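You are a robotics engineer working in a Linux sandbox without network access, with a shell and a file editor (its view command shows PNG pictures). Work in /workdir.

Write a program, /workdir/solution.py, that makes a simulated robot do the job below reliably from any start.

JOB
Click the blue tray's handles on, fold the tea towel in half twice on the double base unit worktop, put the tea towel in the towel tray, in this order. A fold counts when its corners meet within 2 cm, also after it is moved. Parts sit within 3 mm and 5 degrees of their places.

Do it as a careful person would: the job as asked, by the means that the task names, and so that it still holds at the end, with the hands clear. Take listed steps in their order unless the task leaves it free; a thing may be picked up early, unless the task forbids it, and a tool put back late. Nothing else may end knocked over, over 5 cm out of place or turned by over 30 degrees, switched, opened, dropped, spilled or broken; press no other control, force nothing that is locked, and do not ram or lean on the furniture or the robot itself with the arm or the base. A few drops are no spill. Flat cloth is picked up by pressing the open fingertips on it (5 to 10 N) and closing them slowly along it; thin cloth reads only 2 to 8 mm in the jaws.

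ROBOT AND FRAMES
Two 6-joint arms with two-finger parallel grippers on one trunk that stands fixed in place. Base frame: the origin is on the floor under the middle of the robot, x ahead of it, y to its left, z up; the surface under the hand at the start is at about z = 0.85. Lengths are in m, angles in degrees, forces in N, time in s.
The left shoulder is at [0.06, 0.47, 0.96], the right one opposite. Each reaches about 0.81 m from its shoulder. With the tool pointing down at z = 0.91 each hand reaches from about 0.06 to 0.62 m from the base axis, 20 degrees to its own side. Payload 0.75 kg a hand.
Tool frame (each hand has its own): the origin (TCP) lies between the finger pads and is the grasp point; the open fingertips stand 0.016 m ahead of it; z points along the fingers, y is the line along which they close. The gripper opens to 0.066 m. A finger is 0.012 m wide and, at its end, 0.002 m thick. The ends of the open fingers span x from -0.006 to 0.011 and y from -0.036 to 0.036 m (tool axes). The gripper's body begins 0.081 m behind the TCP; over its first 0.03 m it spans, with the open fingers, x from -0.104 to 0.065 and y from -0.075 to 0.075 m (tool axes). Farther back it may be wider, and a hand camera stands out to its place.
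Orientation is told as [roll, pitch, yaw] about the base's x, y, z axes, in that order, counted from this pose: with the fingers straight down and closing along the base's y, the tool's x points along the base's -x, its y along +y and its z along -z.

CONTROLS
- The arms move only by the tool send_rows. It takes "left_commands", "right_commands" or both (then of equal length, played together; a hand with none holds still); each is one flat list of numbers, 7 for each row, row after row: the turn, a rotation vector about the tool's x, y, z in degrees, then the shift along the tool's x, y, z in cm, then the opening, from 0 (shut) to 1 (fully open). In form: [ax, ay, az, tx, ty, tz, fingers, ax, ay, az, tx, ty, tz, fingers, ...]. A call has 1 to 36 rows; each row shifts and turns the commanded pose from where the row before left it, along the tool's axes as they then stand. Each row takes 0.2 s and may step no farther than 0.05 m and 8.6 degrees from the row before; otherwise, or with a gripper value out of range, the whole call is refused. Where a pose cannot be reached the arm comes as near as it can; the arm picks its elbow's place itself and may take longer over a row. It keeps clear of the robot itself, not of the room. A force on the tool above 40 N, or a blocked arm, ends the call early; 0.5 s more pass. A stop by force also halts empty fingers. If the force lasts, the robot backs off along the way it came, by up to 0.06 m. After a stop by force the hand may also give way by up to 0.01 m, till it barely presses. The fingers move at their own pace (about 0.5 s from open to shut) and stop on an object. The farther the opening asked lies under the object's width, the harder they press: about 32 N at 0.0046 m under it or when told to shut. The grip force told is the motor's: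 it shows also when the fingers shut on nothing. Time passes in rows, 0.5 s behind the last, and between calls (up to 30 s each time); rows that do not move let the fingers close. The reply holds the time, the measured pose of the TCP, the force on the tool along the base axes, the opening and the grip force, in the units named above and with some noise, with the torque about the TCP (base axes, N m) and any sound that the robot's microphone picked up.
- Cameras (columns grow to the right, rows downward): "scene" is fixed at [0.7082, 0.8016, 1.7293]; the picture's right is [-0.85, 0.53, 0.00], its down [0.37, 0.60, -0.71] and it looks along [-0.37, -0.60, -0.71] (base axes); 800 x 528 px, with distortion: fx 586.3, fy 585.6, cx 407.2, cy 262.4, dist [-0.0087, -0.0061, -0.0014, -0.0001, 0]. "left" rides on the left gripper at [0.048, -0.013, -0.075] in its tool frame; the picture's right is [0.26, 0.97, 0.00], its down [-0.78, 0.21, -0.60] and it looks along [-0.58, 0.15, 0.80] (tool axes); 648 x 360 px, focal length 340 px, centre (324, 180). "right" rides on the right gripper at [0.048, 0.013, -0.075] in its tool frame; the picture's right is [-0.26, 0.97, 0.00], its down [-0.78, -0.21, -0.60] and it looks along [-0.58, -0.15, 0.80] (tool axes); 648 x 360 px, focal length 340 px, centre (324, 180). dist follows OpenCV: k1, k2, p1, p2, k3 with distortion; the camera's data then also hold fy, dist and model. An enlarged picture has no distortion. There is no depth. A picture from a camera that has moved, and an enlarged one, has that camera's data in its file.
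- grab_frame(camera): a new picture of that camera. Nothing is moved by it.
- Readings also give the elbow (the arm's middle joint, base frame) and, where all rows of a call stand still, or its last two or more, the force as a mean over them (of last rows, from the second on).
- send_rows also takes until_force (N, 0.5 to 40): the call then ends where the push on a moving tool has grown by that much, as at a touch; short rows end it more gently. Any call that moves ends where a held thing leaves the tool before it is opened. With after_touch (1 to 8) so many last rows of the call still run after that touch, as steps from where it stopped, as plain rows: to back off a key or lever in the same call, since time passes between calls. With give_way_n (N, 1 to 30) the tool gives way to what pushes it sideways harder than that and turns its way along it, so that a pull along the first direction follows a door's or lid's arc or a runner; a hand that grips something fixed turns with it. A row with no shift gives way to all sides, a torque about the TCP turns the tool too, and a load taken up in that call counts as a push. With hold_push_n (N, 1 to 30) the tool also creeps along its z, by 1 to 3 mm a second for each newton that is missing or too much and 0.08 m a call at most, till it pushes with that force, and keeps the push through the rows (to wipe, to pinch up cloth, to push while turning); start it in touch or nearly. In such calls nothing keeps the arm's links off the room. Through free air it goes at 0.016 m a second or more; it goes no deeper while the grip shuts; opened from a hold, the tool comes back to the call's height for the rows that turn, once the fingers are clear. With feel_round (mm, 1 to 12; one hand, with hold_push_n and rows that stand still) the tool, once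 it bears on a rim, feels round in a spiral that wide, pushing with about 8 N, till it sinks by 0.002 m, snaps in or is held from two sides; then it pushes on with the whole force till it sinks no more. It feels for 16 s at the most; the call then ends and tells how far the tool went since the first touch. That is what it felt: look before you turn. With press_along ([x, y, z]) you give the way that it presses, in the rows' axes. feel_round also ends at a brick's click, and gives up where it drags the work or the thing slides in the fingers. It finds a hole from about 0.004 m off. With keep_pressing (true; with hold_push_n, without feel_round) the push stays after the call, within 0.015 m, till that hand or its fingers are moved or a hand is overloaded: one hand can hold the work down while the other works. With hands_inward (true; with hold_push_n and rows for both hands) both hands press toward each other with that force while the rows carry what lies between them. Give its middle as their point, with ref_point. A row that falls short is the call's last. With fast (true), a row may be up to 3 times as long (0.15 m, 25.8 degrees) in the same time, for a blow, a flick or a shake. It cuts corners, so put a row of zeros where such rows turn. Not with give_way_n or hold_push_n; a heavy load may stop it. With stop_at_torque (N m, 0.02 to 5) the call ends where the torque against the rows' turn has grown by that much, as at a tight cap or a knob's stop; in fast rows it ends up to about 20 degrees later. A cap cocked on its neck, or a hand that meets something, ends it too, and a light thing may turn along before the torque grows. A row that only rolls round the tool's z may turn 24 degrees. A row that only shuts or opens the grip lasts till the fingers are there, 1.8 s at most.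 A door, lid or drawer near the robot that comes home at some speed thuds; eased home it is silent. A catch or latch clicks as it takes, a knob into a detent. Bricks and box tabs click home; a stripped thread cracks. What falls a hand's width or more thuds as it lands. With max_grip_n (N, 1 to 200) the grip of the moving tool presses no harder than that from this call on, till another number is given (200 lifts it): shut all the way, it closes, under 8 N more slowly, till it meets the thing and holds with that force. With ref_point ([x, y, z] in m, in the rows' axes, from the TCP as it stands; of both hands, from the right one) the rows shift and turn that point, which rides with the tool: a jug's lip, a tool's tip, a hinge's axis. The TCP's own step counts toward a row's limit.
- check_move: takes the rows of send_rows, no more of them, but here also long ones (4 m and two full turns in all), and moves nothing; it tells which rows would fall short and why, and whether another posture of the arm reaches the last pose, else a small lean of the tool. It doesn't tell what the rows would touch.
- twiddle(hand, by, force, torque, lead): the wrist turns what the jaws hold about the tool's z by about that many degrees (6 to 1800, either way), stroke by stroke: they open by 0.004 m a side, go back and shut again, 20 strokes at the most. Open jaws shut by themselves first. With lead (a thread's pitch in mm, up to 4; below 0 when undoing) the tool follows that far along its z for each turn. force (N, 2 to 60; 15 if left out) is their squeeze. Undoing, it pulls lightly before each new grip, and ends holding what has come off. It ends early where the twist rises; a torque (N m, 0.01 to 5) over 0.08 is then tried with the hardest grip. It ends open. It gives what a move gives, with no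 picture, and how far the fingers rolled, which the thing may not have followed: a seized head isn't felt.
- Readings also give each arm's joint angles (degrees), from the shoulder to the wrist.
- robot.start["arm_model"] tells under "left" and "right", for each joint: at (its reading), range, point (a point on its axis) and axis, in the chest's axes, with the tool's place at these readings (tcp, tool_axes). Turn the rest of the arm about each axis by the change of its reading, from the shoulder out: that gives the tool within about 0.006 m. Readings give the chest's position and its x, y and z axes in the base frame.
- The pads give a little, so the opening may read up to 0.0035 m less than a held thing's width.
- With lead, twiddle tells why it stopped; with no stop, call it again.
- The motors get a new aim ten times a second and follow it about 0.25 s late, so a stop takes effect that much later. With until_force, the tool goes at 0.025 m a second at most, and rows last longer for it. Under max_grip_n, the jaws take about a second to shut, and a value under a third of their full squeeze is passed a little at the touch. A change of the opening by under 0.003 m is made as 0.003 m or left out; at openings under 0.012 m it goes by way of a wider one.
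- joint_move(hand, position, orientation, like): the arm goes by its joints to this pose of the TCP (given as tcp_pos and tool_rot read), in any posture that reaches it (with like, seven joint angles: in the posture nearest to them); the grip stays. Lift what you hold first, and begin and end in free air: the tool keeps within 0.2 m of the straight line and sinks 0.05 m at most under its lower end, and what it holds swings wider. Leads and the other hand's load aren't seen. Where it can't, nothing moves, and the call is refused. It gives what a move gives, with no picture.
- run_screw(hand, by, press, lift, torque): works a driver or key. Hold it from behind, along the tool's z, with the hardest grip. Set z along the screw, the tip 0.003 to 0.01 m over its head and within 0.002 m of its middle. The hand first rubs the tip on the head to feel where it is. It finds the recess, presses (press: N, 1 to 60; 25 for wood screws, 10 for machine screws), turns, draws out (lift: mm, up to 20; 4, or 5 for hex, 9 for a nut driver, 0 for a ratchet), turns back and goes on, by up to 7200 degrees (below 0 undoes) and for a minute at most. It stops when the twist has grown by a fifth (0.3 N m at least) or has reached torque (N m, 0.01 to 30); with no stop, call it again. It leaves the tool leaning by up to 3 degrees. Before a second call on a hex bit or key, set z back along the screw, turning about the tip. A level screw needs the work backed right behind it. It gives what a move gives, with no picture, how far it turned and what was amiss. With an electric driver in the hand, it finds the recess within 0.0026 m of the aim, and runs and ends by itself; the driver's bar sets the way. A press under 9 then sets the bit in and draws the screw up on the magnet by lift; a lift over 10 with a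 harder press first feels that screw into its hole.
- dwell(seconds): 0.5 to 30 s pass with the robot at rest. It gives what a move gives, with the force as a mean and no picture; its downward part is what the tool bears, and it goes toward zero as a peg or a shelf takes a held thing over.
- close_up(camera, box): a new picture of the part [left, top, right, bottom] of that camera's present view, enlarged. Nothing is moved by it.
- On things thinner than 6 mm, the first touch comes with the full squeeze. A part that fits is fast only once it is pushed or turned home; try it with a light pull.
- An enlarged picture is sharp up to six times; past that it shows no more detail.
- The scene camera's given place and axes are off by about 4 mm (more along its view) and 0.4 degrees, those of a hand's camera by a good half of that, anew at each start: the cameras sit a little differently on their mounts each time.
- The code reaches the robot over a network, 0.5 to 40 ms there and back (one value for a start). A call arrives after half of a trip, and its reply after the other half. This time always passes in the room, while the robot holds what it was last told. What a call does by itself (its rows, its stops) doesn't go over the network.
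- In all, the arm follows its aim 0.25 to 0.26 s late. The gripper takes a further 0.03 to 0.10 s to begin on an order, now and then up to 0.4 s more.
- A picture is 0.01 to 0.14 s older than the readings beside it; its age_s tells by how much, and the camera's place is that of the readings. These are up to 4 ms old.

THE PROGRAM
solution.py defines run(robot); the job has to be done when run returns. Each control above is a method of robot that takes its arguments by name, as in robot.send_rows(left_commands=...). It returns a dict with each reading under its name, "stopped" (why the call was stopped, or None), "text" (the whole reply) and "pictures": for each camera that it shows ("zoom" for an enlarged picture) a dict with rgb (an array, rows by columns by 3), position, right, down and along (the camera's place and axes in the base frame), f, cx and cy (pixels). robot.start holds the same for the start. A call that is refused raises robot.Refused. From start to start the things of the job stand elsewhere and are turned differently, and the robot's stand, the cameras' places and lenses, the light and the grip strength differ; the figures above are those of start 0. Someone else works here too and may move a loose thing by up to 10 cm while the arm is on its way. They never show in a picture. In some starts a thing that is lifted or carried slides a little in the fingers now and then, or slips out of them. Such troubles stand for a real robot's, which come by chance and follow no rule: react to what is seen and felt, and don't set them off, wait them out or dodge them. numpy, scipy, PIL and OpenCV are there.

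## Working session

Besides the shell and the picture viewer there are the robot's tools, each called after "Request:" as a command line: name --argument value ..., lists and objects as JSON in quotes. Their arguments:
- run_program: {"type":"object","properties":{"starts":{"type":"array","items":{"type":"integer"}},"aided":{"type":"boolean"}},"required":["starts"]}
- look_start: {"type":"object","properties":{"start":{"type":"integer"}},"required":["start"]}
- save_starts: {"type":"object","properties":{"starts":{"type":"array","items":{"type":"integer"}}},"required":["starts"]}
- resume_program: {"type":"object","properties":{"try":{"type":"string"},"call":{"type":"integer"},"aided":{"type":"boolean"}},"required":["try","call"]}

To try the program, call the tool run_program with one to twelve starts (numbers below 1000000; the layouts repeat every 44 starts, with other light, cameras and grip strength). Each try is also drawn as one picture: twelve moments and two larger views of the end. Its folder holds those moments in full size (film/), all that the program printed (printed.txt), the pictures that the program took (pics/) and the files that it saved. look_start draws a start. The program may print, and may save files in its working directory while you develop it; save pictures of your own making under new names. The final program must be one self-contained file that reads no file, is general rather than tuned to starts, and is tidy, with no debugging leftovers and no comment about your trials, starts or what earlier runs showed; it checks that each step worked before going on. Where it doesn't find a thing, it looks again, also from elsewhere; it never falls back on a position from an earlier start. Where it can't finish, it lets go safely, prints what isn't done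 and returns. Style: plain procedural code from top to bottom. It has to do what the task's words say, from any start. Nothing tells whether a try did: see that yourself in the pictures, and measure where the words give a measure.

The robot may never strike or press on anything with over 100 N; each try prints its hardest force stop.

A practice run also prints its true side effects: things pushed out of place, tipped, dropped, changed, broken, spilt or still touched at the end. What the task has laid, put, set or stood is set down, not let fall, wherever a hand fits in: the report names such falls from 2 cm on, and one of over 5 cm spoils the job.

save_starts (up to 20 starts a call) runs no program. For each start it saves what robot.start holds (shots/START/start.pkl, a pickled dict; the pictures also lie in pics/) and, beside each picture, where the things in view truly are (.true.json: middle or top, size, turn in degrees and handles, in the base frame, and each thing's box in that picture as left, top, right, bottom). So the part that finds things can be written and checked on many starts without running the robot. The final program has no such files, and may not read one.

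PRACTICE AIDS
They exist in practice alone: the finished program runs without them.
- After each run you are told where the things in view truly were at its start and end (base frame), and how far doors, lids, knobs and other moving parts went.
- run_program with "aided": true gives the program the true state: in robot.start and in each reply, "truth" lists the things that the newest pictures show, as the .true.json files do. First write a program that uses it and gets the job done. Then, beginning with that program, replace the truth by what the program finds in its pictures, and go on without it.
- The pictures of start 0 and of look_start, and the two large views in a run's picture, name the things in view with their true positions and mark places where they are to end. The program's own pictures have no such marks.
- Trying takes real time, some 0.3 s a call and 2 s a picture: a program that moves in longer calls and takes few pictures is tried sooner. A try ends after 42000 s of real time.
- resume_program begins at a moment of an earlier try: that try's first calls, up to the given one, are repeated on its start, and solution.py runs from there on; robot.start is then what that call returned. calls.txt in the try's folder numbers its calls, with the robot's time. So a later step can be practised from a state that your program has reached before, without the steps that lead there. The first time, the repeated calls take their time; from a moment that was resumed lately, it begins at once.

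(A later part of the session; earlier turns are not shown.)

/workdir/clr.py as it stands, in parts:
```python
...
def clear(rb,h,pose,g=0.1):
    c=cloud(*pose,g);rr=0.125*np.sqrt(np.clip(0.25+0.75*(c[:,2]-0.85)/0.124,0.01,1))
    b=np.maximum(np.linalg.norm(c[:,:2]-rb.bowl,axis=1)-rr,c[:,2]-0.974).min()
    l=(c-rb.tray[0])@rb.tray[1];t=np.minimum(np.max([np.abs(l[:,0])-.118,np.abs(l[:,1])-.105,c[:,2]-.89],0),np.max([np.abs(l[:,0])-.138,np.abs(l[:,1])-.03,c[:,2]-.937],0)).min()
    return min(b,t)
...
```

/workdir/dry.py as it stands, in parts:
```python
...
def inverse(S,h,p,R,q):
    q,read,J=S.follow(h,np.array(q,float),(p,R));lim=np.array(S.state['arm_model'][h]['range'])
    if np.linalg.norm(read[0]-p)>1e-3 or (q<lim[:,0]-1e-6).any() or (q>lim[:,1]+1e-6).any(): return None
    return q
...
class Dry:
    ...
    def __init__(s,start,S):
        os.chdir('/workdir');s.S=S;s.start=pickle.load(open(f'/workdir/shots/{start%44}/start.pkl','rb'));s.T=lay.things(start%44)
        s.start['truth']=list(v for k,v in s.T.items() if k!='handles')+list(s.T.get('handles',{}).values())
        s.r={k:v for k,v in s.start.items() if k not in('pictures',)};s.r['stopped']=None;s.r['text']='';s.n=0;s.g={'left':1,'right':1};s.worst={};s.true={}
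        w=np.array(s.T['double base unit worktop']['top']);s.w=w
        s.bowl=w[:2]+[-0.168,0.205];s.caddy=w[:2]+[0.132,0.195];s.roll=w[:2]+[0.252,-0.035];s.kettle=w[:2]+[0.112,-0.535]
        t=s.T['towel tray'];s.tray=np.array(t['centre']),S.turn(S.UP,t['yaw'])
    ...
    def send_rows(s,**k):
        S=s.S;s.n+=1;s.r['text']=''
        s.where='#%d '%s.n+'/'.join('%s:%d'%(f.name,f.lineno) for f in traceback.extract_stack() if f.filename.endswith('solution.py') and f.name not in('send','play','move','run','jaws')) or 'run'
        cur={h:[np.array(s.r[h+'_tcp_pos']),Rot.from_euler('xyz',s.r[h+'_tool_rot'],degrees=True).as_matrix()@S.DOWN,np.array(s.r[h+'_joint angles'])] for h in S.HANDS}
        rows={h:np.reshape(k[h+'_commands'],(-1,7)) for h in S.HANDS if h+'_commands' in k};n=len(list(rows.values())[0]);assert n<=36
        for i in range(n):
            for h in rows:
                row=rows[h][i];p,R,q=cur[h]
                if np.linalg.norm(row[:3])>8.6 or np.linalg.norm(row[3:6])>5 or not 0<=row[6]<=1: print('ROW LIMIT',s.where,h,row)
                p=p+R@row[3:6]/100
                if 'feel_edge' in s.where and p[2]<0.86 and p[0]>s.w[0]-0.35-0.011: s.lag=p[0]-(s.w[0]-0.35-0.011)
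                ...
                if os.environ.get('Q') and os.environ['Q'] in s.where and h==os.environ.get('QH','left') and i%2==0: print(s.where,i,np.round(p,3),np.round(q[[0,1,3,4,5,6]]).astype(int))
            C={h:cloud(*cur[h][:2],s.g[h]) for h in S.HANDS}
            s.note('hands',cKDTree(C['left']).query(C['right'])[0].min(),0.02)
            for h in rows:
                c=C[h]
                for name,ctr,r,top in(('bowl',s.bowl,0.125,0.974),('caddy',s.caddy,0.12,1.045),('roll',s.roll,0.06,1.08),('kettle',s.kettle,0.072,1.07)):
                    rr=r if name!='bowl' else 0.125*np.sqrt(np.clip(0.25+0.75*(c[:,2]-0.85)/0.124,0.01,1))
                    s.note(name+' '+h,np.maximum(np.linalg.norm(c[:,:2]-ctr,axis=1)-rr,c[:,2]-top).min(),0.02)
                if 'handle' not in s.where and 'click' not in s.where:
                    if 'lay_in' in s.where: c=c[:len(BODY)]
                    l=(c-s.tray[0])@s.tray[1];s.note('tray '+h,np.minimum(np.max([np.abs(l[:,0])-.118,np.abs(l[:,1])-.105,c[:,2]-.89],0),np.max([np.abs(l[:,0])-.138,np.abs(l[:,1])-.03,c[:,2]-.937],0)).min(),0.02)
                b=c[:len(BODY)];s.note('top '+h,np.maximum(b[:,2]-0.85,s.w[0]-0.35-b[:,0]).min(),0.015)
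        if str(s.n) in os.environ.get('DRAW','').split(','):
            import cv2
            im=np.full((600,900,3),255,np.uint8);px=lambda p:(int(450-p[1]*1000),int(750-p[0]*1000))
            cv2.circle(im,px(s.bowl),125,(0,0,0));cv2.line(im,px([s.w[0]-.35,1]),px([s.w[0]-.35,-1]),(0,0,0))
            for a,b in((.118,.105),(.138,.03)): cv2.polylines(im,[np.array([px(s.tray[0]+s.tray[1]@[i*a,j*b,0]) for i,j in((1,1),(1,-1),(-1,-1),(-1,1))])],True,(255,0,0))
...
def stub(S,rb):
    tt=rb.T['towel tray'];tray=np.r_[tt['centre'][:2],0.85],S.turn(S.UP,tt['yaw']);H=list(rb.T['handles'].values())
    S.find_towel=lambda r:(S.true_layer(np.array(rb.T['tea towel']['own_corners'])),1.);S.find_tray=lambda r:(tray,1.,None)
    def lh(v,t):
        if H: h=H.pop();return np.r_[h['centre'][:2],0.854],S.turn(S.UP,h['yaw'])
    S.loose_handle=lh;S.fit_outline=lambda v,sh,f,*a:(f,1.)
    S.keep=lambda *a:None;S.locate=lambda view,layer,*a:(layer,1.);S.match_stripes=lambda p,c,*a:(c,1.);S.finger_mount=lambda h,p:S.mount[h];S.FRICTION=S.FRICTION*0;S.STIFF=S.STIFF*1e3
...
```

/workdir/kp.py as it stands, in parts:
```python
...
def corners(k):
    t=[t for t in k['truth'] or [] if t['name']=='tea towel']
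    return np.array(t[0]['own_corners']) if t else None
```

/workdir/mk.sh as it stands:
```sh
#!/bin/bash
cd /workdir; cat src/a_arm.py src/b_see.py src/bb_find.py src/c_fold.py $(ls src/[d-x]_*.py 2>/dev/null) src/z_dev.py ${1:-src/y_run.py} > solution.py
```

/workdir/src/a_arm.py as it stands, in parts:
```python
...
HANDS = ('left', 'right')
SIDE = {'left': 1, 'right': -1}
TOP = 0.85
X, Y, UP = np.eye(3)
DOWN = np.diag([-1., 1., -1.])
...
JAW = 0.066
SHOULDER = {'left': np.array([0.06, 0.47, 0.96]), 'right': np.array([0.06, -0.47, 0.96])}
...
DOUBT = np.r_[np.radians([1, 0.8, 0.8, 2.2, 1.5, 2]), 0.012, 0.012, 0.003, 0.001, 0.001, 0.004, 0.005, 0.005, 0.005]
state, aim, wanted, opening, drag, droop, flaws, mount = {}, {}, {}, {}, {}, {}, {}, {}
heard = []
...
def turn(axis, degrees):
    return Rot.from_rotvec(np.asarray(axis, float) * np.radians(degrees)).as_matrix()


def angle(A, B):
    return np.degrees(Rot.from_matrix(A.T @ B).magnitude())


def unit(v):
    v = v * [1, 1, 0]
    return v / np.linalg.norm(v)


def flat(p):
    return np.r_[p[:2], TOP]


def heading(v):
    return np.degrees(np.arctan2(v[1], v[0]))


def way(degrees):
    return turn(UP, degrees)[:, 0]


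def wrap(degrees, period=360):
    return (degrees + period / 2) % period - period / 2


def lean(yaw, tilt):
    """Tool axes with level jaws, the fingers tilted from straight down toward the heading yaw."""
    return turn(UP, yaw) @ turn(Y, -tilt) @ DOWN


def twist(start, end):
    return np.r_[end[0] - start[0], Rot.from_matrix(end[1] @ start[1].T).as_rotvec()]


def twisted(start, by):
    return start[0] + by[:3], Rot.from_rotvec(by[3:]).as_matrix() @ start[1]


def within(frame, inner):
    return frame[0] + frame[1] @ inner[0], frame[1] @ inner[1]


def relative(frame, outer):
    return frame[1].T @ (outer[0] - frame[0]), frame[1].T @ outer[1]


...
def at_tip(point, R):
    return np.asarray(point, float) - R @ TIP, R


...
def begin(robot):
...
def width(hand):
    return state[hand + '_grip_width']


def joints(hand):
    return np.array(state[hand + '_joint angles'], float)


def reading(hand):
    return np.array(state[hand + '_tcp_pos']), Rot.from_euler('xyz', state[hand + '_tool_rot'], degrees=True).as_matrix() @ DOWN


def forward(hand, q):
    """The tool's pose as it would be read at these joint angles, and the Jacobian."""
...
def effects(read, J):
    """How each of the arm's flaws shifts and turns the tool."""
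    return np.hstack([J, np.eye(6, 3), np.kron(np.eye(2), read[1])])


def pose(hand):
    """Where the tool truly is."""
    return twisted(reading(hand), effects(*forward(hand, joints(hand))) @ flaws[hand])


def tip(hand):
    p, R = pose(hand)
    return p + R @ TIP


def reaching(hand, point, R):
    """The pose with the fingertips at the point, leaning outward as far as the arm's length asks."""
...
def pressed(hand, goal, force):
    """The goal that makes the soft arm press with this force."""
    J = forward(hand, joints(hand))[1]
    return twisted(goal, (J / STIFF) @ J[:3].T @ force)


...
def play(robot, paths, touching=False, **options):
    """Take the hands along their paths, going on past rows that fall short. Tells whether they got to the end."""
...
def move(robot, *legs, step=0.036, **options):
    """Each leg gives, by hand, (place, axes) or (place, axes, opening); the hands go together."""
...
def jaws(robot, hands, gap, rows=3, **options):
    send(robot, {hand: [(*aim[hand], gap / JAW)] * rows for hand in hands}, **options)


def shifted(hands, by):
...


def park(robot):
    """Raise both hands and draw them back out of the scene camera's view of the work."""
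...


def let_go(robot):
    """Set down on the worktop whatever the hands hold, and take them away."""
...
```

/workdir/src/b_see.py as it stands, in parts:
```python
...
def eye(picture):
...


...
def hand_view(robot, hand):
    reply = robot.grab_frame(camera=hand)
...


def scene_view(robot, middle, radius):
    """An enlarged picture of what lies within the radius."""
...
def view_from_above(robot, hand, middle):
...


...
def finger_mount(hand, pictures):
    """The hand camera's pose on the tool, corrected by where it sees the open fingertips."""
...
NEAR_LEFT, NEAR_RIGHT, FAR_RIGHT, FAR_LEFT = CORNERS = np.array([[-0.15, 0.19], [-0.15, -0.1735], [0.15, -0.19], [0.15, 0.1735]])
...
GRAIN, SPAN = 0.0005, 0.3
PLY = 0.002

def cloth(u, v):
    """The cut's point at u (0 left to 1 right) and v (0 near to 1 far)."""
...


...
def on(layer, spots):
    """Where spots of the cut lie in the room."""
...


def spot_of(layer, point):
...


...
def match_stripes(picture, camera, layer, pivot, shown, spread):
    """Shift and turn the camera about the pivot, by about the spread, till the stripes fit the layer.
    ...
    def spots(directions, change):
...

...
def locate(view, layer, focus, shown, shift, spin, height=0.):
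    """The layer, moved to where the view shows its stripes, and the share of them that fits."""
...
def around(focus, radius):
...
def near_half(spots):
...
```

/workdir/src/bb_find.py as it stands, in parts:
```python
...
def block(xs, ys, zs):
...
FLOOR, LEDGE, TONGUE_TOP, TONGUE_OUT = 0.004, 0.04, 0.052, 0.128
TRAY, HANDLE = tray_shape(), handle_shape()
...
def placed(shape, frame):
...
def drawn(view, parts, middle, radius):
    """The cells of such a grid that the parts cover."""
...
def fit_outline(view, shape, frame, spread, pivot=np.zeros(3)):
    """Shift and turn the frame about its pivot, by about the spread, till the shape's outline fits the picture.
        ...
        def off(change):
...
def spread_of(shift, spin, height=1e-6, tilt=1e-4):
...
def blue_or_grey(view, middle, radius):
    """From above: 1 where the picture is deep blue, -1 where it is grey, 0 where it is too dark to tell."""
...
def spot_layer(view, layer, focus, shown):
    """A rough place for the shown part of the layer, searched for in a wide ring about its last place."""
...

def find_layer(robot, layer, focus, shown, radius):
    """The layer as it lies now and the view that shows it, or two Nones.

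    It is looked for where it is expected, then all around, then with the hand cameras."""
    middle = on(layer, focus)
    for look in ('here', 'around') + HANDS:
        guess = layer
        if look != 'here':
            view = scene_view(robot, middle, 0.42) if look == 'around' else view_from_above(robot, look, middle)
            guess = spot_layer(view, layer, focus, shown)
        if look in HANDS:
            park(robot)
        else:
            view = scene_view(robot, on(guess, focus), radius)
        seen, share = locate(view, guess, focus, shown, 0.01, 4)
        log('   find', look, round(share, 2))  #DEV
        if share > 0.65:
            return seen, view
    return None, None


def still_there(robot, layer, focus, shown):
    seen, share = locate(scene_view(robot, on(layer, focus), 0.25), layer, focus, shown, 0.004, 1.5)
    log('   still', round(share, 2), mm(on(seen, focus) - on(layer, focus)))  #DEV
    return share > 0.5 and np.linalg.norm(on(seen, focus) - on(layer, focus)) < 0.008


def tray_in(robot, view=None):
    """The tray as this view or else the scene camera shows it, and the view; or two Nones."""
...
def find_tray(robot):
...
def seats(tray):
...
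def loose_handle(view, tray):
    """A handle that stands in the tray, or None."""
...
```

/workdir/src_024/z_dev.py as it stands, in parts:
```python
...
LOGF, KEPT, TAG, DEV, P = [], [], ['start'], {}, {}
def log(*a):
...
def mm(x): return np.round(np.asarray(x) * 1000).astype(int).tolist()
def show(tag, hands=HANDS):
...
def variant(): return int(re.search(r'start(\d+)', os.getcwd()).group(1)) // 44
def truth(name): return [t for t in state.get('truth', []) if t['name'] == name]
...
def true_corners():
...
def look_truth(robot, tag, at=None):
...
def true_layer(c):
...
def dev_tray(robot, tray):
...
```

```bash
cd /workdir && python - <<'EOF'
import re
s=open('src/bb_find.py').read()
old=s[s.index("def find_layer("):s.index("def still_there(")]
new='''def find_layer(robot, layer, focus, shown, radius):
    """The layer as it lies now and the view that shows it, or two Nones.

    It is looked for where it is expected, then all around, then with the hand cameras."""
    middle, best = on(layer, focus), (0.6, None, None)
    for look in ('here', 'around') + HANDS:
        guess = layer
        if look != 'here':
            view = scene_view(robot, middle, 0.42) if look == 'around' else view_from_above(robot, look, middle)
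            guess = spot_layer(view, layer, focus, shown)
        if look in HANDS:
            park(robot)
        else:
            view = scene_view(robot, on(guess, focus), radius)
        seen, share = locate(view, guess, focus, shown, 0.01, 5)
        log('   find', look, round(share, 2), mm(on(seen, focus) - middle))  #DEV
        best = max(best, (share, seen, view), key=lambda fit: fit[0])
        if best[0] > (0.8 if look == 'here' else 0.65):
            break
    return best[1:]


'''
s=s.replace(old,new)
open('src/bb_find.py','w').write(s)
EOF
cat > src/c_fold.py <<'EOF'


# ---------------------------------------------------------------- calibration

# How the cloth is taken at the worktop's edge: each hand's tilt, the roll, and the lower fingertip's way (ahead of and above the edge).
FIRST = {'left': -15, 'right': 10}, 38, [(-0.037, 0.012), (-0.035, -0.018), (-0.007, -0.018), (-0.002, -0.008)]
SECOND = {'left': 34, 'right': 33}, 38, [(-0.033, 0.012), (-0.031, -0.018), (-0.02, -0.024), (-0.009, -0.024), (-0.004, -0.008)]
THIRD = {'right': 7}, 44, [(-0.046, 0.012), (-0.044, -0.018), (-0.028, -0.031), (-0.011, -0.031), (-0.007, -0.006)]
NEAREST = 0.212


def side_on(hand, tilt, roll, yaw=0):
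    """Tool axes with the jaws along the heading yaw, the fingers tilted inward and rolled forward."""
    return turn(UP, yaw) @ turn(Y, -roll) @ lean(-90 * SIDE[hand], tilt)


def calibrate(robot, towel):
    """Learn the arms' flaws from how the hand cameras see the flat towel. Tells whether they saw enough."""
    def over(x, y, z, tilts, roll):
        return {hand: (*reaching(hand, flat(towel[0]) + [x, y * SIDE[hand], z], side_on(hand, tilts[hand], roll)), 1.) for hand in HANDS}

    first, second = FIRST[0], {hand: 25 for hand in HANDS}
    start = {hand: (*reaching(hand, flat(towel[0]) + [-0.12, 0.13 * SIDE[hand], 0.14], lean(-40 * SIDE[hand], 0)), 1.) for hand in HANDS}
    tour = [[start], [over(-0.13, 0.145, 0.09, first, 0)], [over(-0.17, 0.145, 0.13, first, 45), over(-0.17, 0.145, 0.065, first, 45)],
            [over(-0.17, 0.1, 0.065, second, 45)], [over(-0.14, 0.11, 0.16, second, 45), over(0, 0.145, 0.14, first, 0)],
            [over(0.07, 0.145, 0.06, first, 0)], [over(0.07, 0.085, 0.05, second, 0)]]
    looks, good = {hand: [] for hand in HANDS}, []
    flaws.update({hand: np.zeros(len(DOUBT)) for hand in HANDS})
    for legs in tour:
        move(robot, *legs)
        for hand in HANDS:
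            looks[hand].append((hand_view(robot, hand)[0], reading(hand), forward(hand, joints(hand))[1]))
    weight = 1 / np.r_[[0.0015] * 3, np.radians([0.6] * 3)]
    for hand in HANDS:
        mount[hand] = finger_mount(hand, [picture for picture, _, _ in looks[hand]])
        for spread in ([0.012, 0.012, 0.007, 0.05, 0.05, 0.05], [0.004, 0.004, 0.003, 0.02, 0.02, 0.02]):
            A, b = [np.diag(1 / DOUBT)], [np.zeros(len(DOUBT))]
            for picture, read, J in looks[hand]:
                guess = twisted(read, effects(read, J) @ flaws[hand])
                camera, share = match_stripes(picture, within(guess, mount[hand]), towel, guess[0], everywhere, np.array(spread))
                seen = twist(read, within(camera, inverse(mount[hand])))
                if share > 0.65:
                    A.append(effects(read, J) * weight[:, None])
                    b.append(seen * weight)
                    if spread[0] > 0.01:
                        flaws[hand] = np.linalg.lstsq(np.vstack(A), np.concatenate(b), rcond=None)[0]
            flaws[hand] = np.linalg.lstsq(np.vstack(A), np.concatenate(b), rcond=None)[0]
        wanted[hand] = pose(hand)
        good.append(len(A) - 1)
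    log('cal', good)  #DEV
    return min(good) >= 4


def feel_edge(robot, y):
    """The x of the worktop's near edge, found by touching it with the right fingertips, or None."""
    def leg(x, z):
        return {'right': (*at_tip([x, y, TOP + z], side_on('right', FIRST[0]['right'], FIRST[1])), 0.)}

    move(robot, leg(NEAREST, 0.12), leg(NEAREST, 0.02))
    move(robot, leg(NEAREST, -0.01), leg(NEAREST + 0.008, -0.01), step=0.015)
    edge = None
    for x in np.arange(NEAREST + 0.02, 0.4, 0.012):
        move(robot, leg(x, -0.01), touching=True)
        if x - tip('right')[0] > 0.007:
            edge = tip('right')[0] + 0.0015
            break
    back = tip('right')[0] - 0.02
    move(robot, leg(back, -0.01), leg(back, 0.1), step=0.025)
    return edge


def get_bearings(robot):
    """Find the towel, calibrate the arms by it and feel for the worktop's edge. Gives the towel and the edge's x, or two Nones."""
    towel = np.array([0.45, 0.05, TOP + PLY]), np.eye(3)
    for _ in range(3):
        towel = find_layer(robot, towel, MIDDLE, everywhere, 0.28)[0]
        if towel is None:
            break
        if 'truth' in state: DEV['offset'] = (towel[0] - true_layer(true_corners() - DEV.get('offset', 0))[0]) * [1, 1, 0]; log('offset', mm(DEV['offset']))  #DEV
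        TAG[0] = 'cal'  #DEV
        edge = feel_edge(robot, towel[0][1] - 0.1) if calibrate(robot, towel) else None
        if 'truth' in state and edge: log('EDGE', mm(edge - truth('double base unit worktop')[0]['top'][0] + 0.35 - DEV['offset'][0]))  #DEV
        park(robot)
        TAG[0] = 'flat'  #DEV
        if edge is not None and still_there(robot, towel, MIDDLE, everywhere):
            return towel, edge
    return None, None


# ---------------------------------------------------------------- the tray's handles

def along(frame):
    """The heading of the tool that has its jaws across a handle or a tongue."""
    return wrap(heading(frame[1][:, 1]) - 30, 180) + 30


def aligned(frame, R):
    """The frame, turned end for end if that brings it nearer to these axes."""
    return frame[0], frame[1] if frame[1][:, 1] @ R[:, 1] > 0 else frame[1] @ turn(UP, 180)


def holds_handle():
    return opening['right'] < 0.1 and 0.016 < width('right') < 0.023


def in_hand(view, held, shift):
    """The held handle's pose on the tool, as the view shows it where it can."""
    spread = np.r_[shift / 2, shift, shift, 8 * shift, 4 * shift, 4 * shift]
    handle, share = fit_outline(view, HANDLE, within(pose('right'), held), spread, 0.012 * UP)
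    log('   held', round(share, 2), mm(relative(pose('right'), handle)[0] - held[0]), Rot.from_matrix(relative(pose('right'), handle)[1] @ held[1].T).as_rotvec(degrees=True).round(1))  #DEV
    return relative(pose('right'), handle) if share > 0.3 else held


def holding_at(place, axes, held):
    """The tool's pose that puts the held handle at the place, lined up with the axes."""
    return within(aligned((place, axes), pose('right')[1] @ held[1]), inverse(held))


def leave_handle(robot):
    here = pose('right')
    move(robot, {'right': here}, touching=True)
    jaws(robot, ['right'], 0.04)
    move(robot, {'right': (here[0] + 0.06 * UP, here[1])}, step=0.02)


def pick_handle(robot, handle):
    """Take the handle by the long sides of its block. Gives its pose on the tool and where it stood, or two Nones."""
    def leg(back, z, gap):
        return {'right': (*at_tip(handle[0] - back * way(along(handle)) + z * UP, lean(along(handle), 0)), gap / JAW)}

    move(robot, leg(0.03, 0.14, JAW), leg(0.03, 0.075, JAW))
    TAG[0] = 'handle'; before = handle  #DEV
    handle, share = fit_outline(hand_view(robot, 'right'), HANDLE, handle, spread_of(0.008, 4, 0.002, 1))
    log('HANDLE', round(share, 2), 'vs scene', mm(handle[0] - before[0]), 'yaw %.1f' % wrap(along(handle) - along(before), 180))  #DEV
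    if share < 0.6:
        return None, None
    move(robot, leg(0, 0.06, 0.042), leg(0, 0.03, 0.042), step=0.02)
    move(robot, leg(0, 0.007, 0.042), step=0.012)
    jaws(robot, ['right'], 0, 5, max_grip_n=200)
    show('gripped', ['right'])  #DEV
    place, axes = relative(pose('right'), handle)
    held = place * [1, 0, 1], aligned((place, DOWN @ turn(UP, 90)), axes)[1]
    if holds_handle():
        move(robot, shifted(['right'], 0.012 * UP), step=0.012)
    if not holds_handle():
        leave_handle(robot)
        return None, None
    TAG[0] = 'held'  #DEV
    return in_hand(hand_view(robot, 'right'), held, 0.003), handle


def set_on_tongue(robot, held, tray, outward):
    """Carry the held handle to the tongue that lies in this direction and set it on. Gives the seat and the handle's pose on the tool, or two Nones."""
    def seat():
        return max(seats(tray), key=lambda seat: seat[0] @ outward)

    def leg(inward, back, z, force=0):
        place = seat()[0] + inward * unit(tray[0] - seat()[0]) - back * way(along(seat())) + z * UP
        return {'right': pressed('right', holding_at(place, seat()[1], held), -force * UP)}

    def look(shift):
        view = hand_view(robot, 'right')
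        seen, share = fit_outline(view, TRAY, tray, spread_of(shift, 300 * shift, shift / 3, 100 * shift), relative(tray, seat())[0])
        log('TONGUE', round(share, 2), mm(relative(seat(), max(seats(seen), key=lambda seat: seat[0] @ outward))[0]), Rot.from_matrix(seen[1] @ tray[1].T).as_rotvec(degrees=True).round(1))  #DEV
        return seen, share, in_hand(view, held, 0.0015)

    move(robot, shifted(['right'], 0.03 * UP), step=0.02)
    for nudge in (0, 0, 0.002, -0.002):
        move(robot, leg(0.04, 0.03, 0.018), step=0.02)
        TAG[0] = 'tongue'  #DEV
        seen, share, held = look(0.005)
        if not holds_handle():
            break
        if share < 0.2:
            tray = tray_in(robot)[0] or tray
            continue
        tray = seen
        move(robot, leg(0, 0, 0.026), leg(0, 0, 0.016), step=0.015)
        TAG[0] = 'over'  #DEV
        tray, _, held = look(0.0015)
        move(robot, leg(nudge, 0, 0.024), leg(nudge, 0, 0.0145), step=0.012)
        move(robot, leg(nudge, 0, 0.005, 2), leg(0, 0, 0.002, 4), step=0.005, touching=True)
        log('   seat', np.round(1000 * relative(seat(), within(pose('right'), held))[0], 1), np.round(state['right_contact_force']).tolist())  #DEV
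        if holds_handle() and relative(seat(), within(pose('right'), held))[0][2] < 0.007:
            return seat(), held
        move(robot, leg(0, 0, 0.024), step=0.012)
    return None, None


def press_home(robot, seat, held):
    """Press the held handle down till it snaps; if it doesn't, let it right itself and press on its block. Tells whether it snapped."""
    def snapped(goal, forces):
        for force in forces:
            move(robot, {'right': pressed('right', goal, -force * UP)}, step=0.005, touching=True)
            jaws(robot, ['right'], opening['right'] * JAW, 1)
            log('   press', force, np.round(1000 * relative(seat, (tip('right'), np.eye(3)))[0], 1), np.round(state['right_contact_force']).tolist())  #DEV
            if 'snap' in ' '.join(heard):
                return True
        return False

    done = snapped(holding_at(*seat, held), P['forces'])
    if not done:
        R = lean(along(seat), 0)
        move(robot, {'right': pose('right')}, touching=True)
        jaws(robot, ['right'], 0.03)
        move(robot, {'right': at_tip(seat[0] + 0.026 * UP, R)}, step=0.012)
        jaws(robot, ['right'], 0.013)
        done = snapped(at_tip(seat[0] + 0.016 * UP, R), (8, 16, 25, 33))
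    leave_handle(robot)
    return done


def find_handle(robot):
    """A handle that stands loose in the tray and the tray, or two Nones."""
    tray, view = find_tray(robot)
    handle = tray and loose_handle(view, tray)
    if tray and not handle:
        tray, view = tray_in(robot, view_from_above(robot, 'right', tray[0]))
        handle = tray and loose_handle(view, tray)
    log('TRAY', tray and (mm(tray[0]), round(heading(tray[1][:, 0]), 1)), handle and mm(handle[0]), [(t['centre'], t['yaw'], t['tilt']) for t in truth('towel tray') + truth('tray handle')])  #DEV
    return (handle, tray) if handle else (None, None)


def fit_handles(robot):
    """Click each handle onto a tongue of the tray. Gives the number that snapped on."""
    filled, snaps = [], 0
    for _ in range(6):
        TAG[0] = 'tray'  #DEV
        handle, tray = find_handle(robot)
        if handle is None:
            break
        free = [unit(seat[0] - tray[0]) for seat in seats(tray)]
        outward = max(free, key=lambda v: -v @ filled[0] if filled else v @ (handle[0] - tray[0]))
        held, stood = pick_handle(robot, handle)
        if held:
            heard.clear()
            seat, now_held = set_on_tongue(robot, held, (tray[0] + (stood[0] - handle[0]) * [1, 1, 0], tray[1]), outward)
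            if seat:
                snaps += press_home(robot, seat, now_held)
                filled.append(outward)
            else:
                if holds_handle():
                    move(robot, *[{'right': holding_at(stood[0] + z * UP, stood[1], held)} for z in (0.055, 0.01, 0)], step=0.015)
                leave_handle(robot)
        park(robot)
        if len(filled) == 2:
            break
    log('SNAPS', snaps, dev_tray(robot, tray) if tray else '')  #DEV
    return snaps
EOF
cat > src/d_cloth.py <<'EOF'


# ---------------------------------------------------------------- handling the cloth

def slide(robot, layer, shown, spots, goal):
    """Press a fingertip of each hand on its spot of the layer and slide the cloth, kept taut, till the layer lies at the goal.

    Tells whether the layer still lay there to be slid."""
    spin = wrap(heading(goal[1][:, 0]) - heading(layer[1][:, 0]))
    pivot = np.mean(list(spots.values()), 0)
    start, end = flat(on(layer, pivot)), flat(on(goal, pivot))

    def place(spot, s):
        arm = turn(UP, spin * s) @ (flat(on(layer, spot)) - start)
        return start + (end - start) * [s, s * s, 0] + arm + unit(arm) * 0.004 * min(1, 5 * s) * abs(spin) / 90

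    def leg(s, z, force=0):
        poses = {}
        for hand, spot in spots.items():
            point = place(spot, s)
            out = unit(point - SHOULDER[hand])
            axes = turn(np.cross(out, UP), 12) @ lean((-20 if hand == 'left' else 115) + spin * s / 4, 0)
            push = force * (0.4 * unit(point - place(spot, s - 0.05)) - UP if s else -UP)
            poses[hand] = (*pressed(hand, reaching(hand, point + z * UP, axes), push), 0.)
        return poses

    move(robot, leg(0, 0.12), leg(0, 0.025))
    if not still_there(robot, layer, pivot, shown):
        return False
    move(robot, leg(0, 0.003, 5), step=0.012, touching=True)
    missed = {hand: flat(tip(hand)) - place(spot, 0) for hand, spot in spots.items()}
    count = 3 + int(max(np.linalg.norm(place(spot, 1) - place(spot, 0)) for spot in spots.values()) / 0.015)
    move(robot, *[leg(s, 0.003, 5) for s in np.linspace(0, 1, count)[1:]], touching=True)
    finish_slide(robot, {hand: place(spot, 1) + turn(UP, spin) @ missed[hand] for hand, spot in spots.items()})
    return True


def finish_slide(robot, ends):
    """Bring the pressing fingertips the rest of the way to these points and lift them off."""
    for _ in range(2):
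        short = {hand: end - flat(tip(hand)) for hand, end in ends.items()}
        if max(np.linalg.norm(v) for v in short.values()) > 0.003:
            move(robot, {hand: (wanted[hand][0] + short[hand], wanted[hand][1]) for hand in ends}, touching=True)
    here = {hand: pose(hand) for hand in ends}
    move(robot, here, *[{hand: reaching(hand, tip(hand) + z * UP, here[hand][1]) for hand in ends} for z in (0.01, 0.04)], step=0.015)


def holds_cloth(hands):
    return all(0.0006 < width(hand) < 0.011 for hand in hands)


def take(robot, layer, spots, shown, edge, style):
    """Scoop up the cloth where these spots of the layer overhang the worktop's edge.

    Gives the layer as each hand saw it, or None, with the hands drawn back, if one didn't get it."""
    tilts, roll, path = style
    ends = {hand: layer for hand in spots}

    def leg(x, z, gap=JAW, wide=0.):
        poses = {}
        for hand, spot in spots.items():
            lower = [edge + x - 0.006 * np.sin(np.radians(abs(tilts[hand]))), on(ends[hand], spot)[1] + wide * SIDE[hand], TOP + z]
            poses[hand] = (*at_tip(lower + turn(Y, -roll) @ X * gap / 2, side_on(hand, tilts[hand], roll)), gap / JAW)
        return poses

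    move(robot, leg(path[0][0], 0.13, wide=0.02), leg(*path[0]))
    shares = []
    for hand, spot in spots.items():
        ends[hand], share = locate(hand_view(robot, hand), layer, spot, lambda at: around(spot, 0.13)(at) & shown(at), 0.006, 3, 0.003)
        log('LOOK', TAG[0], hand, round(share, 2), 'vs scene', mm(on(ends[hand], spot) - on(layer, spot)))  #DEV
        shares.append(share)
    if min(shares) > 0.6:
        move(robot, leg(*path[1]), step=0.02)
        move(robot, *[leg(*point) for point in path[2:-1]], step=0.02)
        show('under', spots)  #DEV
        move(robot, leg(*path[-1]), leg(-0.002, 0.01), step=0.008)
        gaps = [JAW, 0.058, 0.05, 0.042, 0.034, 0.026, 0.02, 0.02]
        play(robot, {hand: [(*leg(-0.002, 0.01, gap)[hand][:2], before / JAW) for before, gap in zip(gaps, gaps[1:])] for hand in spots})
        jaws(robot, spots, 0, 5, max_grip_n=25)
        show('shut', spots)  #DEV
        wanted.update({hand: (pose(hand)[0], wanted[hand][1]) for hand in spots})
        if holds_cloth(spots):
            return ends
        jaws(robot, spots, 0.02)
    move(robot, leg(path[0][0], 0.01, 0.02), leg(path[0][0], 0.1, 0.02), step=0.015)
    return None


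def mirror(a, b):
    """The reflection that lays a on b."""
    n = unit(b - a)
    return n * (n @ (a + b)), np.eye(3) - 2 * np.outer(n, n)


def carry_over(robot, starts, goals, style, yaw):
    """Take the held edge over the rest of the cloth and wait a little short of its goal. Tells whether it is still held."""
    tilts, roll, _ = style

    def leg(s, z, roll):
        return {hand: reaching(hand, flat(starts[hand] + s * (goals[hand] - starts[hand])) + z * length * UP, side_on(hand, tilts[hand], roll, yaw * s)) for hand in starts}

    length = np.mean([np.linalg.norm(flat(goals[hand]) - flat(starts[hand])) for hand in starts])
    path = [(0.04, 0.11, roll), (0.2, 0.27, roll), (0.3, 0.35, roll), (0.4, 0.42, 26), (0.5, 0.46, 10), (0.65, 0.43, 0), (0.82, 0.27, 0)]
    path += [(1 - 0.008 / length, 0.042 / length, 0)] * (P['overshoot'] and style is SECOND) + [(1 - 0.021 / length, 0.04 / length, 0)]
    move(robot, *[leg(*point) for point in path], step=0.022)
    return holds_cloth(starts)


def lay_down(robot, goals, style, yaw, floor, heights=(0.022, 0.008)):
    """Set the held edge down and let go of it."""
    def leg(x, z, gap):
        return {hand: (*reaching(hand, flat(goal) + (x + gap / 2) * way(yaw) + (floor + z) * UP, side_on(hand, style[0][hand], 0, yaw)), gap / JAW) for hand, goal in goals.items()}

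    move(robot, leg(-0.008, 0.022, 0), step=0.01)
    move(robot, leg(0, 0.008, 0), step=0.006)
    DEV['rel'] = {hand: tip(hand) for hand in goals}; DEV['down'] = look_truth(robot, 'down')  #DEV
    jaws(robot, goals, 0.014, 4)
    move(robot, leg(0.02, 0.043, 0.014), step=0.008)
    move(robot, shifted(goals, 0.03 * UP))


def off_goal(layer, goal, spots):
    """How far these spots of the layer lie from their goal, toward or away from the worktop's edge."""
    return np.abs((on(layer, spots) - on(goal, spots))[..., 0]).max()


def clear_of(tray):
    return max(part[:, 1].max() for part in placed(TRAY, tray))


# ---------------------------------------------------------------- the first fold

# The reflection of the cut that brings both near corners as close to the far ones as its skew allows.
FIRST_CREASE = mirror(-way(-1.9), way(-1.9))
NEAR, FAR = {'left': NEAR_LEFT, 'right': NEAR_RIGHT}, {'left': FAR_LEFT, 'right': FAR_RIGHT}


def take_near_edge(robot, towel, tray, edge):
    """Slide the flat towel till it overhangs the worktop and take its near corners.

    Gives the towel, the scene's view of it and the towel as each hand saw it, or three Nones."""
    for attempt in range(7):
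        TAG[0] = 'flat'  #DEV
        towel, view = find_layer(robot, towel, MIDDLE, everywhere, 0.28)
        if towel is None:
            break
        y = max(towel[0][1] - (0 if attempt else 0.015), clear_of(tray) + 0.217)
        goal = np.array([edge - 0.019 + 0.15, y, TOP + PLY]), np.eye(3)
        log('SLID', mm(edge - on(towel, CORNERS[:2])[:, 0]), 'true', mm(edge - true_corners()[:2, 0]), 'z', mm(true_corners()[:2, 2] - TOP))  #DEV
        if off_goal(towel, goal, CORNERS[:2]) < 0.005 + 0.0005 * attempt and y - towel[0][1] < 0.015:
            TAG[0] = 'take1'  #DEV
            ends = take(robot, towel, {hand: NEAR[hand] - [0, 0.015 * SIDE[hand]] for hand in HANDS}, everywhere, edge, FIRST)
            if ends:
                return towel, view, ends
        elif slide(robot, towel, everywhere, {'left': NEAR_LEFT + [0.055, -0.07], 'right': NEAR_RIGHT + [0.055, 0.06]}, goal):
            towel = goal
        park(robot)
    return None, None, None


def fold_once(robot, towel, view, ends):
    """Lay the held near corners on the far ones. Gives the upper layer and where the lower corners lie, or two Nones."""
    c0 = true_corners()  #DEV
    move(robot, shifted(HANDS, -0.022 * X), step=0.008)
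    before = locate(view, towel, MIDDLE, far_part, 0.002, 0.5)[0]
    TAG[0] = 'drawn1'  #DEV
    drawn_back, share = locate(scene_view(robot, towel[0], 0.28), (before[0] - 0.012 * X, before[1]), MIDDLE, far_part, 0.005, 1)
    towel = within(drawn_back, relative(before, towel))
    grips = {hand: spot_of(within(drawn_back, relative(before, ends[hand])), tip(hand)) - [0.003, 0] for hand in HANDS}
    c = true_corners()  #DEV
    for i, hand in enumerate(HANDS): log('TAB1', hand, round(share, 2), 'taut', mm(NEAR[hand] - grips[hand]), 'true (tool)', mm((c[i] - tip(hand)) @ pose(hand)[1]), 'drawn', mm(on(drawn_back, FAR[hand]) - on(before, FAR[hand]))[:2], mm(c[3 - i] - c0[3 - i])[:2])  #DEV
    top = within(towel, FIRST_CREASE)
    yaw = heading(-top[1] @ towel[1].T @ X)
    goals = {hand: on(top, grips[hand]) - P['flop'] * X + P['apart'] * SIDE[hand] * Y for hand in HANDS}
    if not carry_over(robot, {hand: tip(hand) for hand in HANDS}, goals, FIRST, yaw):
        return None, None
    c1 = look_truth(robot, 'hover1')  #DEV
    lows = {}
    for hand in HANDS:
        TAG[0] = 'land1'  #DEV
        hidden = spot_of(towel, tip(hand))[0] + 0.002
        low, share = locate(hand_view(robot, hand), towel, FAR[hand], lambda at: around(FAR[hand], 0.2)(at) & (at[:, 0] > hidden), 0.005, 2, 0.001)
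        log('LOOK land1', hand, round(share, 2), 'moved', mm(on(low, FAR[hand]) - on(towel, FAR[hand])), 'vs truth', mm(on(low, FAR[hand]) - c1[3 - HANDS.index(hand)]), 'w %.4f' % width(hand))  #DEV
        lows[hand] = on(low if share > 0.7 else towel, FAR[hand])
        goals[hand] = goals[hand] + lows[hand] - on(towel, FAR[hand])
    lay_down(robot, goals, FIRST, yaw, PLY)
    park(robot)
    c2 = look_truth(robot, 'fold1')  #DEV
    for i, hand in enumerate(HANDS):  #DEV
        log('RES1', hand, 'miss', mm(c2[i] - c2[3 - i]), 'aimed', mm(on(top, NEAR[hand]) - on(towel, FAR[hand]))[:2], 'tip-low', mm(DEV['rel'][hand] - DEV['down'][3 - i]), 'tab', mm(DEV['down'][i] - DEV['rel'][hand]), 'hand', mm(DEV['rel'][hand] - goals[hand])[:2], 'low moved', mm(c1[3 - i] - c[3 - i])[:2], mm(DEV['down'][3 - i] - c1[3 - i])[:2], mm(c2[3 - i] - DEV['down'][3 - i])[:2])  #DEV
    return (top[0] + PLY * UP, top[1]), lows


def check_strip(robot, top, lows):
    """The strip's upper layer, and the spots of it that lie over the lower corners; or two Nones."""
    TAG[0] = 'strip'  #DEV
    top, view = find_layer(robot, top, STRIP_MIDDLE, near_half, 0.24)
    if top is None:
        return None, None
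    under = {}
    for hand in HANDS:
        end, share = locate(view, top, NEAR[hand], lambda at: around(NEAR[hand], 0.1)(at) & near_half(at), 0.005, 3)
        planned = on(FIRST_CREASE, FAR[hand])[:2]
        under[hand] = planned + np.clip(spot_of(end, lows[hand]) - planned, -0.008, 0.008) * 0.7
        i = HANDS.index(hand); log('LOOK strip', hand, round(share, 2), 'vs rigid', mm(on(end, NEAR[hand]) - on(top, NEAR[hand])), 'vs truth', mm(on(end, NEAR[hand]) - true_corners()[i]), 'under', mm(on(end, under[hand]) - true_corners()[3 - i]), 'gap', mm(on(end, NEAR[hand]) - lows[hand]))  #DEV
    return top, under


# ---------------------------------------------------------------- the second fold

CREASE_END = cloth(1, 0.48)


def take_strip_end(robot, top, edge):
    """Turn the strip to point away from the robot, with its right end over the worktop's edge, and take that end.

    Gives the strip's far end and its near end as each hand saw it, or two Nones."""
    axes = turn(UP, 92 - heading(top[1][:, :2] @ (CREASE_END - NEAR_RIGHT))) @ top[1]
    goal = np.array([edge - 0.012, max(-0.045, on(top, NEAR_RIGHT)[1] + 0.06), top[0][2]]) - axes[:, :2] @ NEAR_RIGHT, axes
    for attempt in range(6):
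        slid = slide(robot, top, near_half, {'left': np.array([-0.06, 0.1]), 'right': np.array([-0.08, -0.115])}, goal)
        park(robot)
        TAG[0] = 'turned'  #DEV
        top, view = find_layer(robot, goal if slid else top, STRIP_MIDDLE, near_half, 0.24)
        if top is None:
            break
        near_end = locate(view, top, np.array([-0.075, -0.17]), right_end, 0.005, 3)[0]
        c = true_corners(); log('TURNED', 'off', mm(on(near_end, [NEAR_RIGHT, CREASE_END]) - on(goal, [NEAR_RIGHT, CREASE_END])), 'true over', mm(edge - c[1:3, 0]), 'z', mm(c[1:3, 2] - TOP), 'pairs', mm(c[0] - c[3]), mm(c[1] - c[2]))  #DEV
        if off_goal(near_end, goal, [NEAR_RIGHT, CREASE_END]) < 0.0035 + 0.0005 * attempt:
            TAG[0] = 'take2'  #DEV
            ends = take(robot, near_end, {'left': CREASE_END - [0.027, 0], 'right': NEAR_RIGHT + [0.012, 0]}, near_half, edge, SECOND)
            if ends:
                return locate(view, top, NEAR_LEFT, left_end, 0.008, 5)[0], ends
            park(robot)
        else:
            top = near_end
    return None, None


def fold_again(robot, end, ends, under):
    """Lay the strip's held end on its far end. Gives the top layer, or None."""
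    before = on(end, NEAR_LEFT)  #DEV
    tab = (on(ends['right'], (NEAR_RIGHT + under['right']) / 2) - tip('right')) * [1, 1, 0]
    back = (NEAREST - tip('right')[0]) * X
    move(robot, shifted(HANDS, back + 0.005 * UP), step=0.015)
    starts = {hand: tip(hand) for hand in HANDS}
    TAG[0] = 'far2'  #DEV
    end = end[0] + back + 0.008 * X, end[1]
    end, share = locate(scene_view(robot, on(end, NEAR_LEFT + [0.04, -0.04]), 0.14), end, NEAR_LEFT, left_end, 0.015, 5)
    c = true_corners(); log('TAB2', round(share, 2), 'plain', mm(tab), 'far end lag', mm(on(end, NEAR_LEFT) - before - back), 'free length %.0f' % (1000 * np.linalg.norm(flat(on(end, NEAR_LEFT)) - flat(tip('right')))), 'true (tool)', mm((c[1:3] - tip('right')) @ pose('right')[1]), 'far vs truth', mm(on(end, NEAR_LEFT) - c[0])[:2], 'under', mm(on(end, under['left']) - c[3])[:2])  #DEV
    pair, target = starts['right'] + tab + P['lag2'] * X, on(end, (NEAR_LEFT + under['left']) / 2)
    crease = mirror(pair, target + P['bias2'] * Y)
    yaw = heading(-crease[1] @ X)
    goals = {hand: crease[0] + crease[1] @ starts[hand] - P['flop2'] * X for hand in HANDS}
    if not carry_over(robot, starts, goals, SECOND, yaw):
        return None
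    if P['solo']:
        left = {'left': goals.pop('left')}
        if P['solo'] == 1:
            jaws(robot, left, 0.014, 4)
            move(robot, shifted(left, 0.025 * way(yaw) + 0.035 * UP), step=0.01)
        else:
            lay_down(robot, left, SECOND, yaw, 0.005)
    c1 = look_truth(robot, 'hover2')  #DEV
    TAG[0] = 'land2'  #DEV
    hidden = spot_of(end, tip('right'))[1] + 0.002
    seen, share = locate(hand_view(robot, 'right'), end, NEAR_LEFT, lambda at: around(NEAR_LEFT, 0.14)(at) & near_half(at) & (at[:, 1] > hidden), 0.006, 3, 0.002)
    log('LOOK land2', round(share, 2), 'moved', mm(on(seen, NEAR_LEFT) - on(end, NEAR_LEFT)), 'vs truth', mm(on(seen, NEAR_LEFT) - c1[0]), 'under', mm(on(seen, under['left']) - c1[3]), 'w %.4f %.4f' % (width('left'), width('right')))  #DEV
    if share > 0.75:
        goals = {hand: goal + on(seen, NEAR_LEFT) - on(end, NEAR_LEFT) for hand, goal in goals.items()}
    lay_down(robot, goals, SECOND, yaw, 0.005)
    park(robot)
    c2 = look_truth(robot, 'fold2'); d = DEV['down']; low = [0, 3]  #DEV
    log('RES2', spread(c2), 'miss', mm(c2[1:3].mean(0) - c2[low].mean(0)), 'tip-low', mm(DEV['rel']['right'] - d[low].mean(0)), 'tab', mm(d[1:3] - DEV['rel']['right']), 'hand', mm(DEV['rel']['right'] - goals['right'])[:2], 'low moved', *[mm((q - p)[low, :2].mean(0)) for p, q in ((c, c1), (c1, d), (d, c2))], 'yaw %.1f' % yaw)  #DEV
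    axes = crease[1] @ ends['right'][1] @ FIRST_CREASE[1]
    return np.r_[target[:2] - axes[:2, :2] @ FAR_RIGHT, TOP + 4 * PLY], axes


# ---------------------------------------------------------------- taking the towel to the tray

PACKET_MIDDLE, PACKET_CORNER = np.array([0.075, -0.095]), np.array([0.146, -0.185])


def swivel(robot, packet, goal):
    """Press the left hand's open fingertips on the folded towel, draw it near, turn it round and slide it to the goal.

    Tells whether the towel still lay there to be slid."""
    spin = wrap(heading(goal[1][:, 0]) - heading(packet[1][:, 0]))
    start, end = flat(on(packet, PACKET_MIDDLE)), flat(on(goal, PACKET_MIDDLE))
    pivot = end + 0.035 * X if abs(spin) > 30 else start
    first = heading(start - SHOULDER['left'])
    path = [np.r_[start, first], np.r_[pivot, heading(pivot - SHOULDER['left'])], np.r_[pivot, first + spin], np.r_[end, first + spin]]

    def leg(place, z, force=0, toward=np.zeros(3)):
        return {'left': (*pressed('left', reaching('left', place[:3] + z * UP, lean(place[3], 0)), force * (0.4 * toward - UP)), 1.)}

    move(robot, leg(path[0], 0.12), leg(path[0], 0.03))
    if not still_there(robot, packet, PACKET_MIDDLE, top_quarter):
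        return False
    move(robot, leg(path[0], 0.007, 6), step=0.012, touching=True)
    missed = flat(tip('left')) - start
    legs = []
    for a, b in zip(path, path[1:]):
        length = np.linalg.norm((b - a)[:3])
        places = np.linspace(a, b, 2 + int(max(length / 0.015, abs(b - a)[3] / 6)))[1:]
        legs += [leg(place, 0.007, 6, (b - a)[:3] / max(length, 0.01)) for place in places]
    move(robot, *legs, touching=True)
    finish_slide(robot, {'left': end + turn(UP, spin) @ missed})
    return True


def take_packet(robot, packet, tray, edge):
    """Turn the folded towel till its four corners overhang the worktop, and take it by them. Tells whether it is held."""
    axes = turn(UP, 180 - heading(packet[1][:, :2] @ PACKET_CORNER)) @ packet[1]
    goal = np.array([edge - P['over3'], max(0.07, clear_of(tray) + 0.15), packet[0][2]]) - axes[:, :2] @ PACKET_CORNER, axes
    for attempt in range(7):
        TAG[0] = 'packet'  #DEV
        packet = find_layer(robot, packet, np.array([0.1, -0.14]), top_quarter, 0.17)[0]
        if packet is None:
            break
        log('BROUGHT', mm(on(packet, PACKET_CORNER) - on(goal, PACKET_CORNER))[:2], round(wrap(heading(packet[1][:, 0]) - heading(goal[1][:, 0]))), spread(true_corners()), 'vs truth', mm(on(packet, FAR_RIGHT) - true_corners()[2]), 'over', mm(edge - true_corners()[:, 0]))  #DEV
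        if off_goal(packet, goal, PACKET_CORNER) < 0.003 + 0.0005 * attempt and angle(packet[1].T @ goal[1], np.eye(3)) < 15:
            TAG[0] = 'take3'  #DEV
            if take(robot, packet, {'right': PACKET_CORNER}, top_quarter, edge, THIRD):
                look_truth(robot, 'held3'); log('HELD3', spread(true_corners()), mm((true_corners() - tip('right')) @ pose('right')[1]))  #DEV
                return True
        elif swivel(robot, packet, goal):
            packet = goal
        park(robot)
    return False


def lay_in_tray(robot, tray):
    """Lower the hanging towel into the tray, drawing it back over the floor so that it lies flat. Tells whether it is seen there."""
    tilt, length, roll = THIRD[0]['right'], 0.208, 20

    def leg(back, z, roll, gap=0):
        yaw = wrap(heading(tray[1][:, 0]), 90) - 39
        point = tray[0] + (0.126 - back - gap / 2) * way(yaw) + (FLOOR + z) * UP
        return {'right': (*reaching('right', point, side_on('right', tilt, roll, yaw)), gap / JAW)}

    lifts = (0.02, 0.05, THIRD[1]), (0.09, 0.15, 20), (0.13, length + 0.1, 0)
    move(robot, *[{'right': reaching('right', tip('right') + [x, 0, z], side_on('right', tilt, r))} for x, z, r in lifts], step=0.025)
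    look_truth(robot, 'hanging', tip('right') - 0.1 * UP); log('HANG', spread(true_corners()), 'tabs', mm((true_corners() - tip('right')) @ pose('right')[1][:, 2]), 'w %.4f' % width('right'))  #DEV
    for _ in range(3):
        if not holds_cloth(['right']):
            return False
        move(robot, leg(0.015, length + 0.1, 0), step=0.025)
        TAG[0] = 'tray3'  #DEV
        before, tray = tray, tray_in(robot)[0] or tray
        log('   tray moved', mm(tray[0] - before[0]))  #DEV
        if np.linalg.norm(tray[0] - before[0]) < 0.006:
            break
    move(robot, leg(0.008, length + 0.006, 0), step=0.015)
    move(robot, leg(0.04, length - 0.025, 0), leg(length / 2 + 0.02, length / 2 + 0.005, roll / 2), step=0.012)
    move(robot, leg(length - 0.016, 0.035, roll), leg(length - 0.003, 0.014, roll), step=0.012)
    look_truth(robot, 'laid', tray[0]); log('LAID', spread(true_corners()), mm(true_corners().mean(0) - tip('right')))  #DEV
    jaws(robot, ['right'], 0.018, 4)
    move(robot, leg(length + 0.008, 0.05, roll, 0.018), leg(length + 0.015, 0.11, roll, 0.018), step=0.012)
    park(robot)
    TAG[0] = 'end'  #DEV
    view = scene_view(robot, tray[0], 0.2)
    floor = drawn(view, placed([block([-0.06, 0.06], [-0.05, 0.05], [0.02])], tray), tray[0], 0.2) > 0
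    c = true_corners(); log('END', spread(c), mm(relative(tray, (c.mean(0), np.eye(3)))[0]), 'pale %.2f' % blue_or_grey(view, tray[0], 0.2)[floor].mean())  #DEV
    return blue_or_grey(view, tray[0], 0.2)[floor].mean() < -0.3
EOF
cat > src/y_run.py <<'EOF'


# ---------------------------------------------------------------- the job

def work(robot, undone):
    """Do the steps in their order, striking each from the list once it is done."""
    park(robot)
    towel, edge = get_bearings(robot)
    if towel is None:
        return
    if fit_handles(robot) == 2:
        undone.remove('clicking the handles on')
    park(robot)
    tray = find_tray(robot)[0]
    if tray is None:
        return

    towel, view, ends = take_near_edge(robot, towel, tray, edge)
    top, lows = fold_once(robot, towel, view, ends) if ends else (None, None)
    top, under = check_strip(robot, top, lows) if top else (None, None)
    if top is None:
        return
    undone.remove('the first fold')

    far_end, ends = take_strip_end(robot, top, edge)
    packet = fold_again(robot, far_end, ends, under) if ends else None
    if packet is None:
        return
    undone.remove('the second fold')

    if take_packet(robot, packet, tray, edge) and lay_in_tray(robot, tray):
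        undone.remove('putting the towel in the tray')


def run(robot):
    undone = ['clicking the handles on', 'the first fold', 'the second fold', 'putting the towel in the tray']
    begin(robot)
    dev_params()  #DEV
    try:
        work(robot, undone)
    except robot.Refused as refusal:
        print('A call was refused:', refusal)
    if undone:
        let_go(robot)
        print('Not done:', ', '.join(undone))
    log('UNDONE', undone)  #DEV
EOF
cat >> src/z_dev.py <<'EOF'
def dev_params():
    v = variant()
    P.update(flop=0.008, flop2=0.004, lag2=0.006, bias2=-0.004, apart=0.001, over3=0.026, overshoot=1, solo=1, forces=(10, 18, 26, 33))
    exec(open('/workdir/pp.txt').read())
    P.update(eval(os.environ.get('PP', '{}')))
    log('P', P)
EOF
cat > pp.txt <<'EOF'
P.update(solo=v % 3, forces=(10, 18, 26, 33) if v % 4 else (5,))
EOF
sed -i 's/^PLY = 0.002/PLY = 0.002\nMIDDLE, STRIP_MIDDLE = np.zeros(2), np.array([-0.1, 0])/' src/b_see.py
python - <<'EOF'
s=open('/workdir/dry.py').read()
a=s.index("    S.find_towel=");b=s.index("    def lh(")
s=s[:a]+"""    first=[S.true_layer(np.array(rb.T['tea towel']['own_corners']))]
    S.find_layer=lambda r,layer,*a:(first.pop() if first else layer,1);S.find_tray=S.tray_in=lambda r,*a:(tray,1);S.still_there=lambda *a:True
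    S.blue_or_grey=lambda v,m,r:-np.ones((2*round(r/S.CELL)+1,)*2)
"""+s[b:]
s=s.replace("s.r['text']=''\n        s.where","s.r['text']='heard: snap' if s.n%7==0 else ''\n        s.where")
s=s.replace("not in('send','play','move','run','jaws')","not in('send','play','move','run','jaws','work')")
s=s.replace("if 'handle' not in s.where and 'click' not in s.where:","if 'handle' not in s.where or 'park' in s.where:")
open('/workdir/dry.py','w').write(s)
EOF
./mk.sh && LIM=0.004 python dry.py 0 7 14 35 23
```

```text
-- 0 calls 105 t 223
    
-- 7 calls 109 t 226
    bowl left 3 #65 fold_once/carry_over
-- 14 calls 105 t 225
    tray right -5 #62 fold_once/lay_down; singular left 1 #80 fold_again/carry_over; tray right -2 #83 fold_again/lay_down
-- 35 calls 105 t 231
    kettle right 3 #25 fit_handles/set_on_tongue; kettle right 3 #27 fit_handles/press_home/snapped; kettle right 3 #29 fit_handles/press_home/leave_handle; tray right -3 #102 lay_in_tray
-- 23 calls 105 t 229
    tray right -3 #102 lay_in_tray
```

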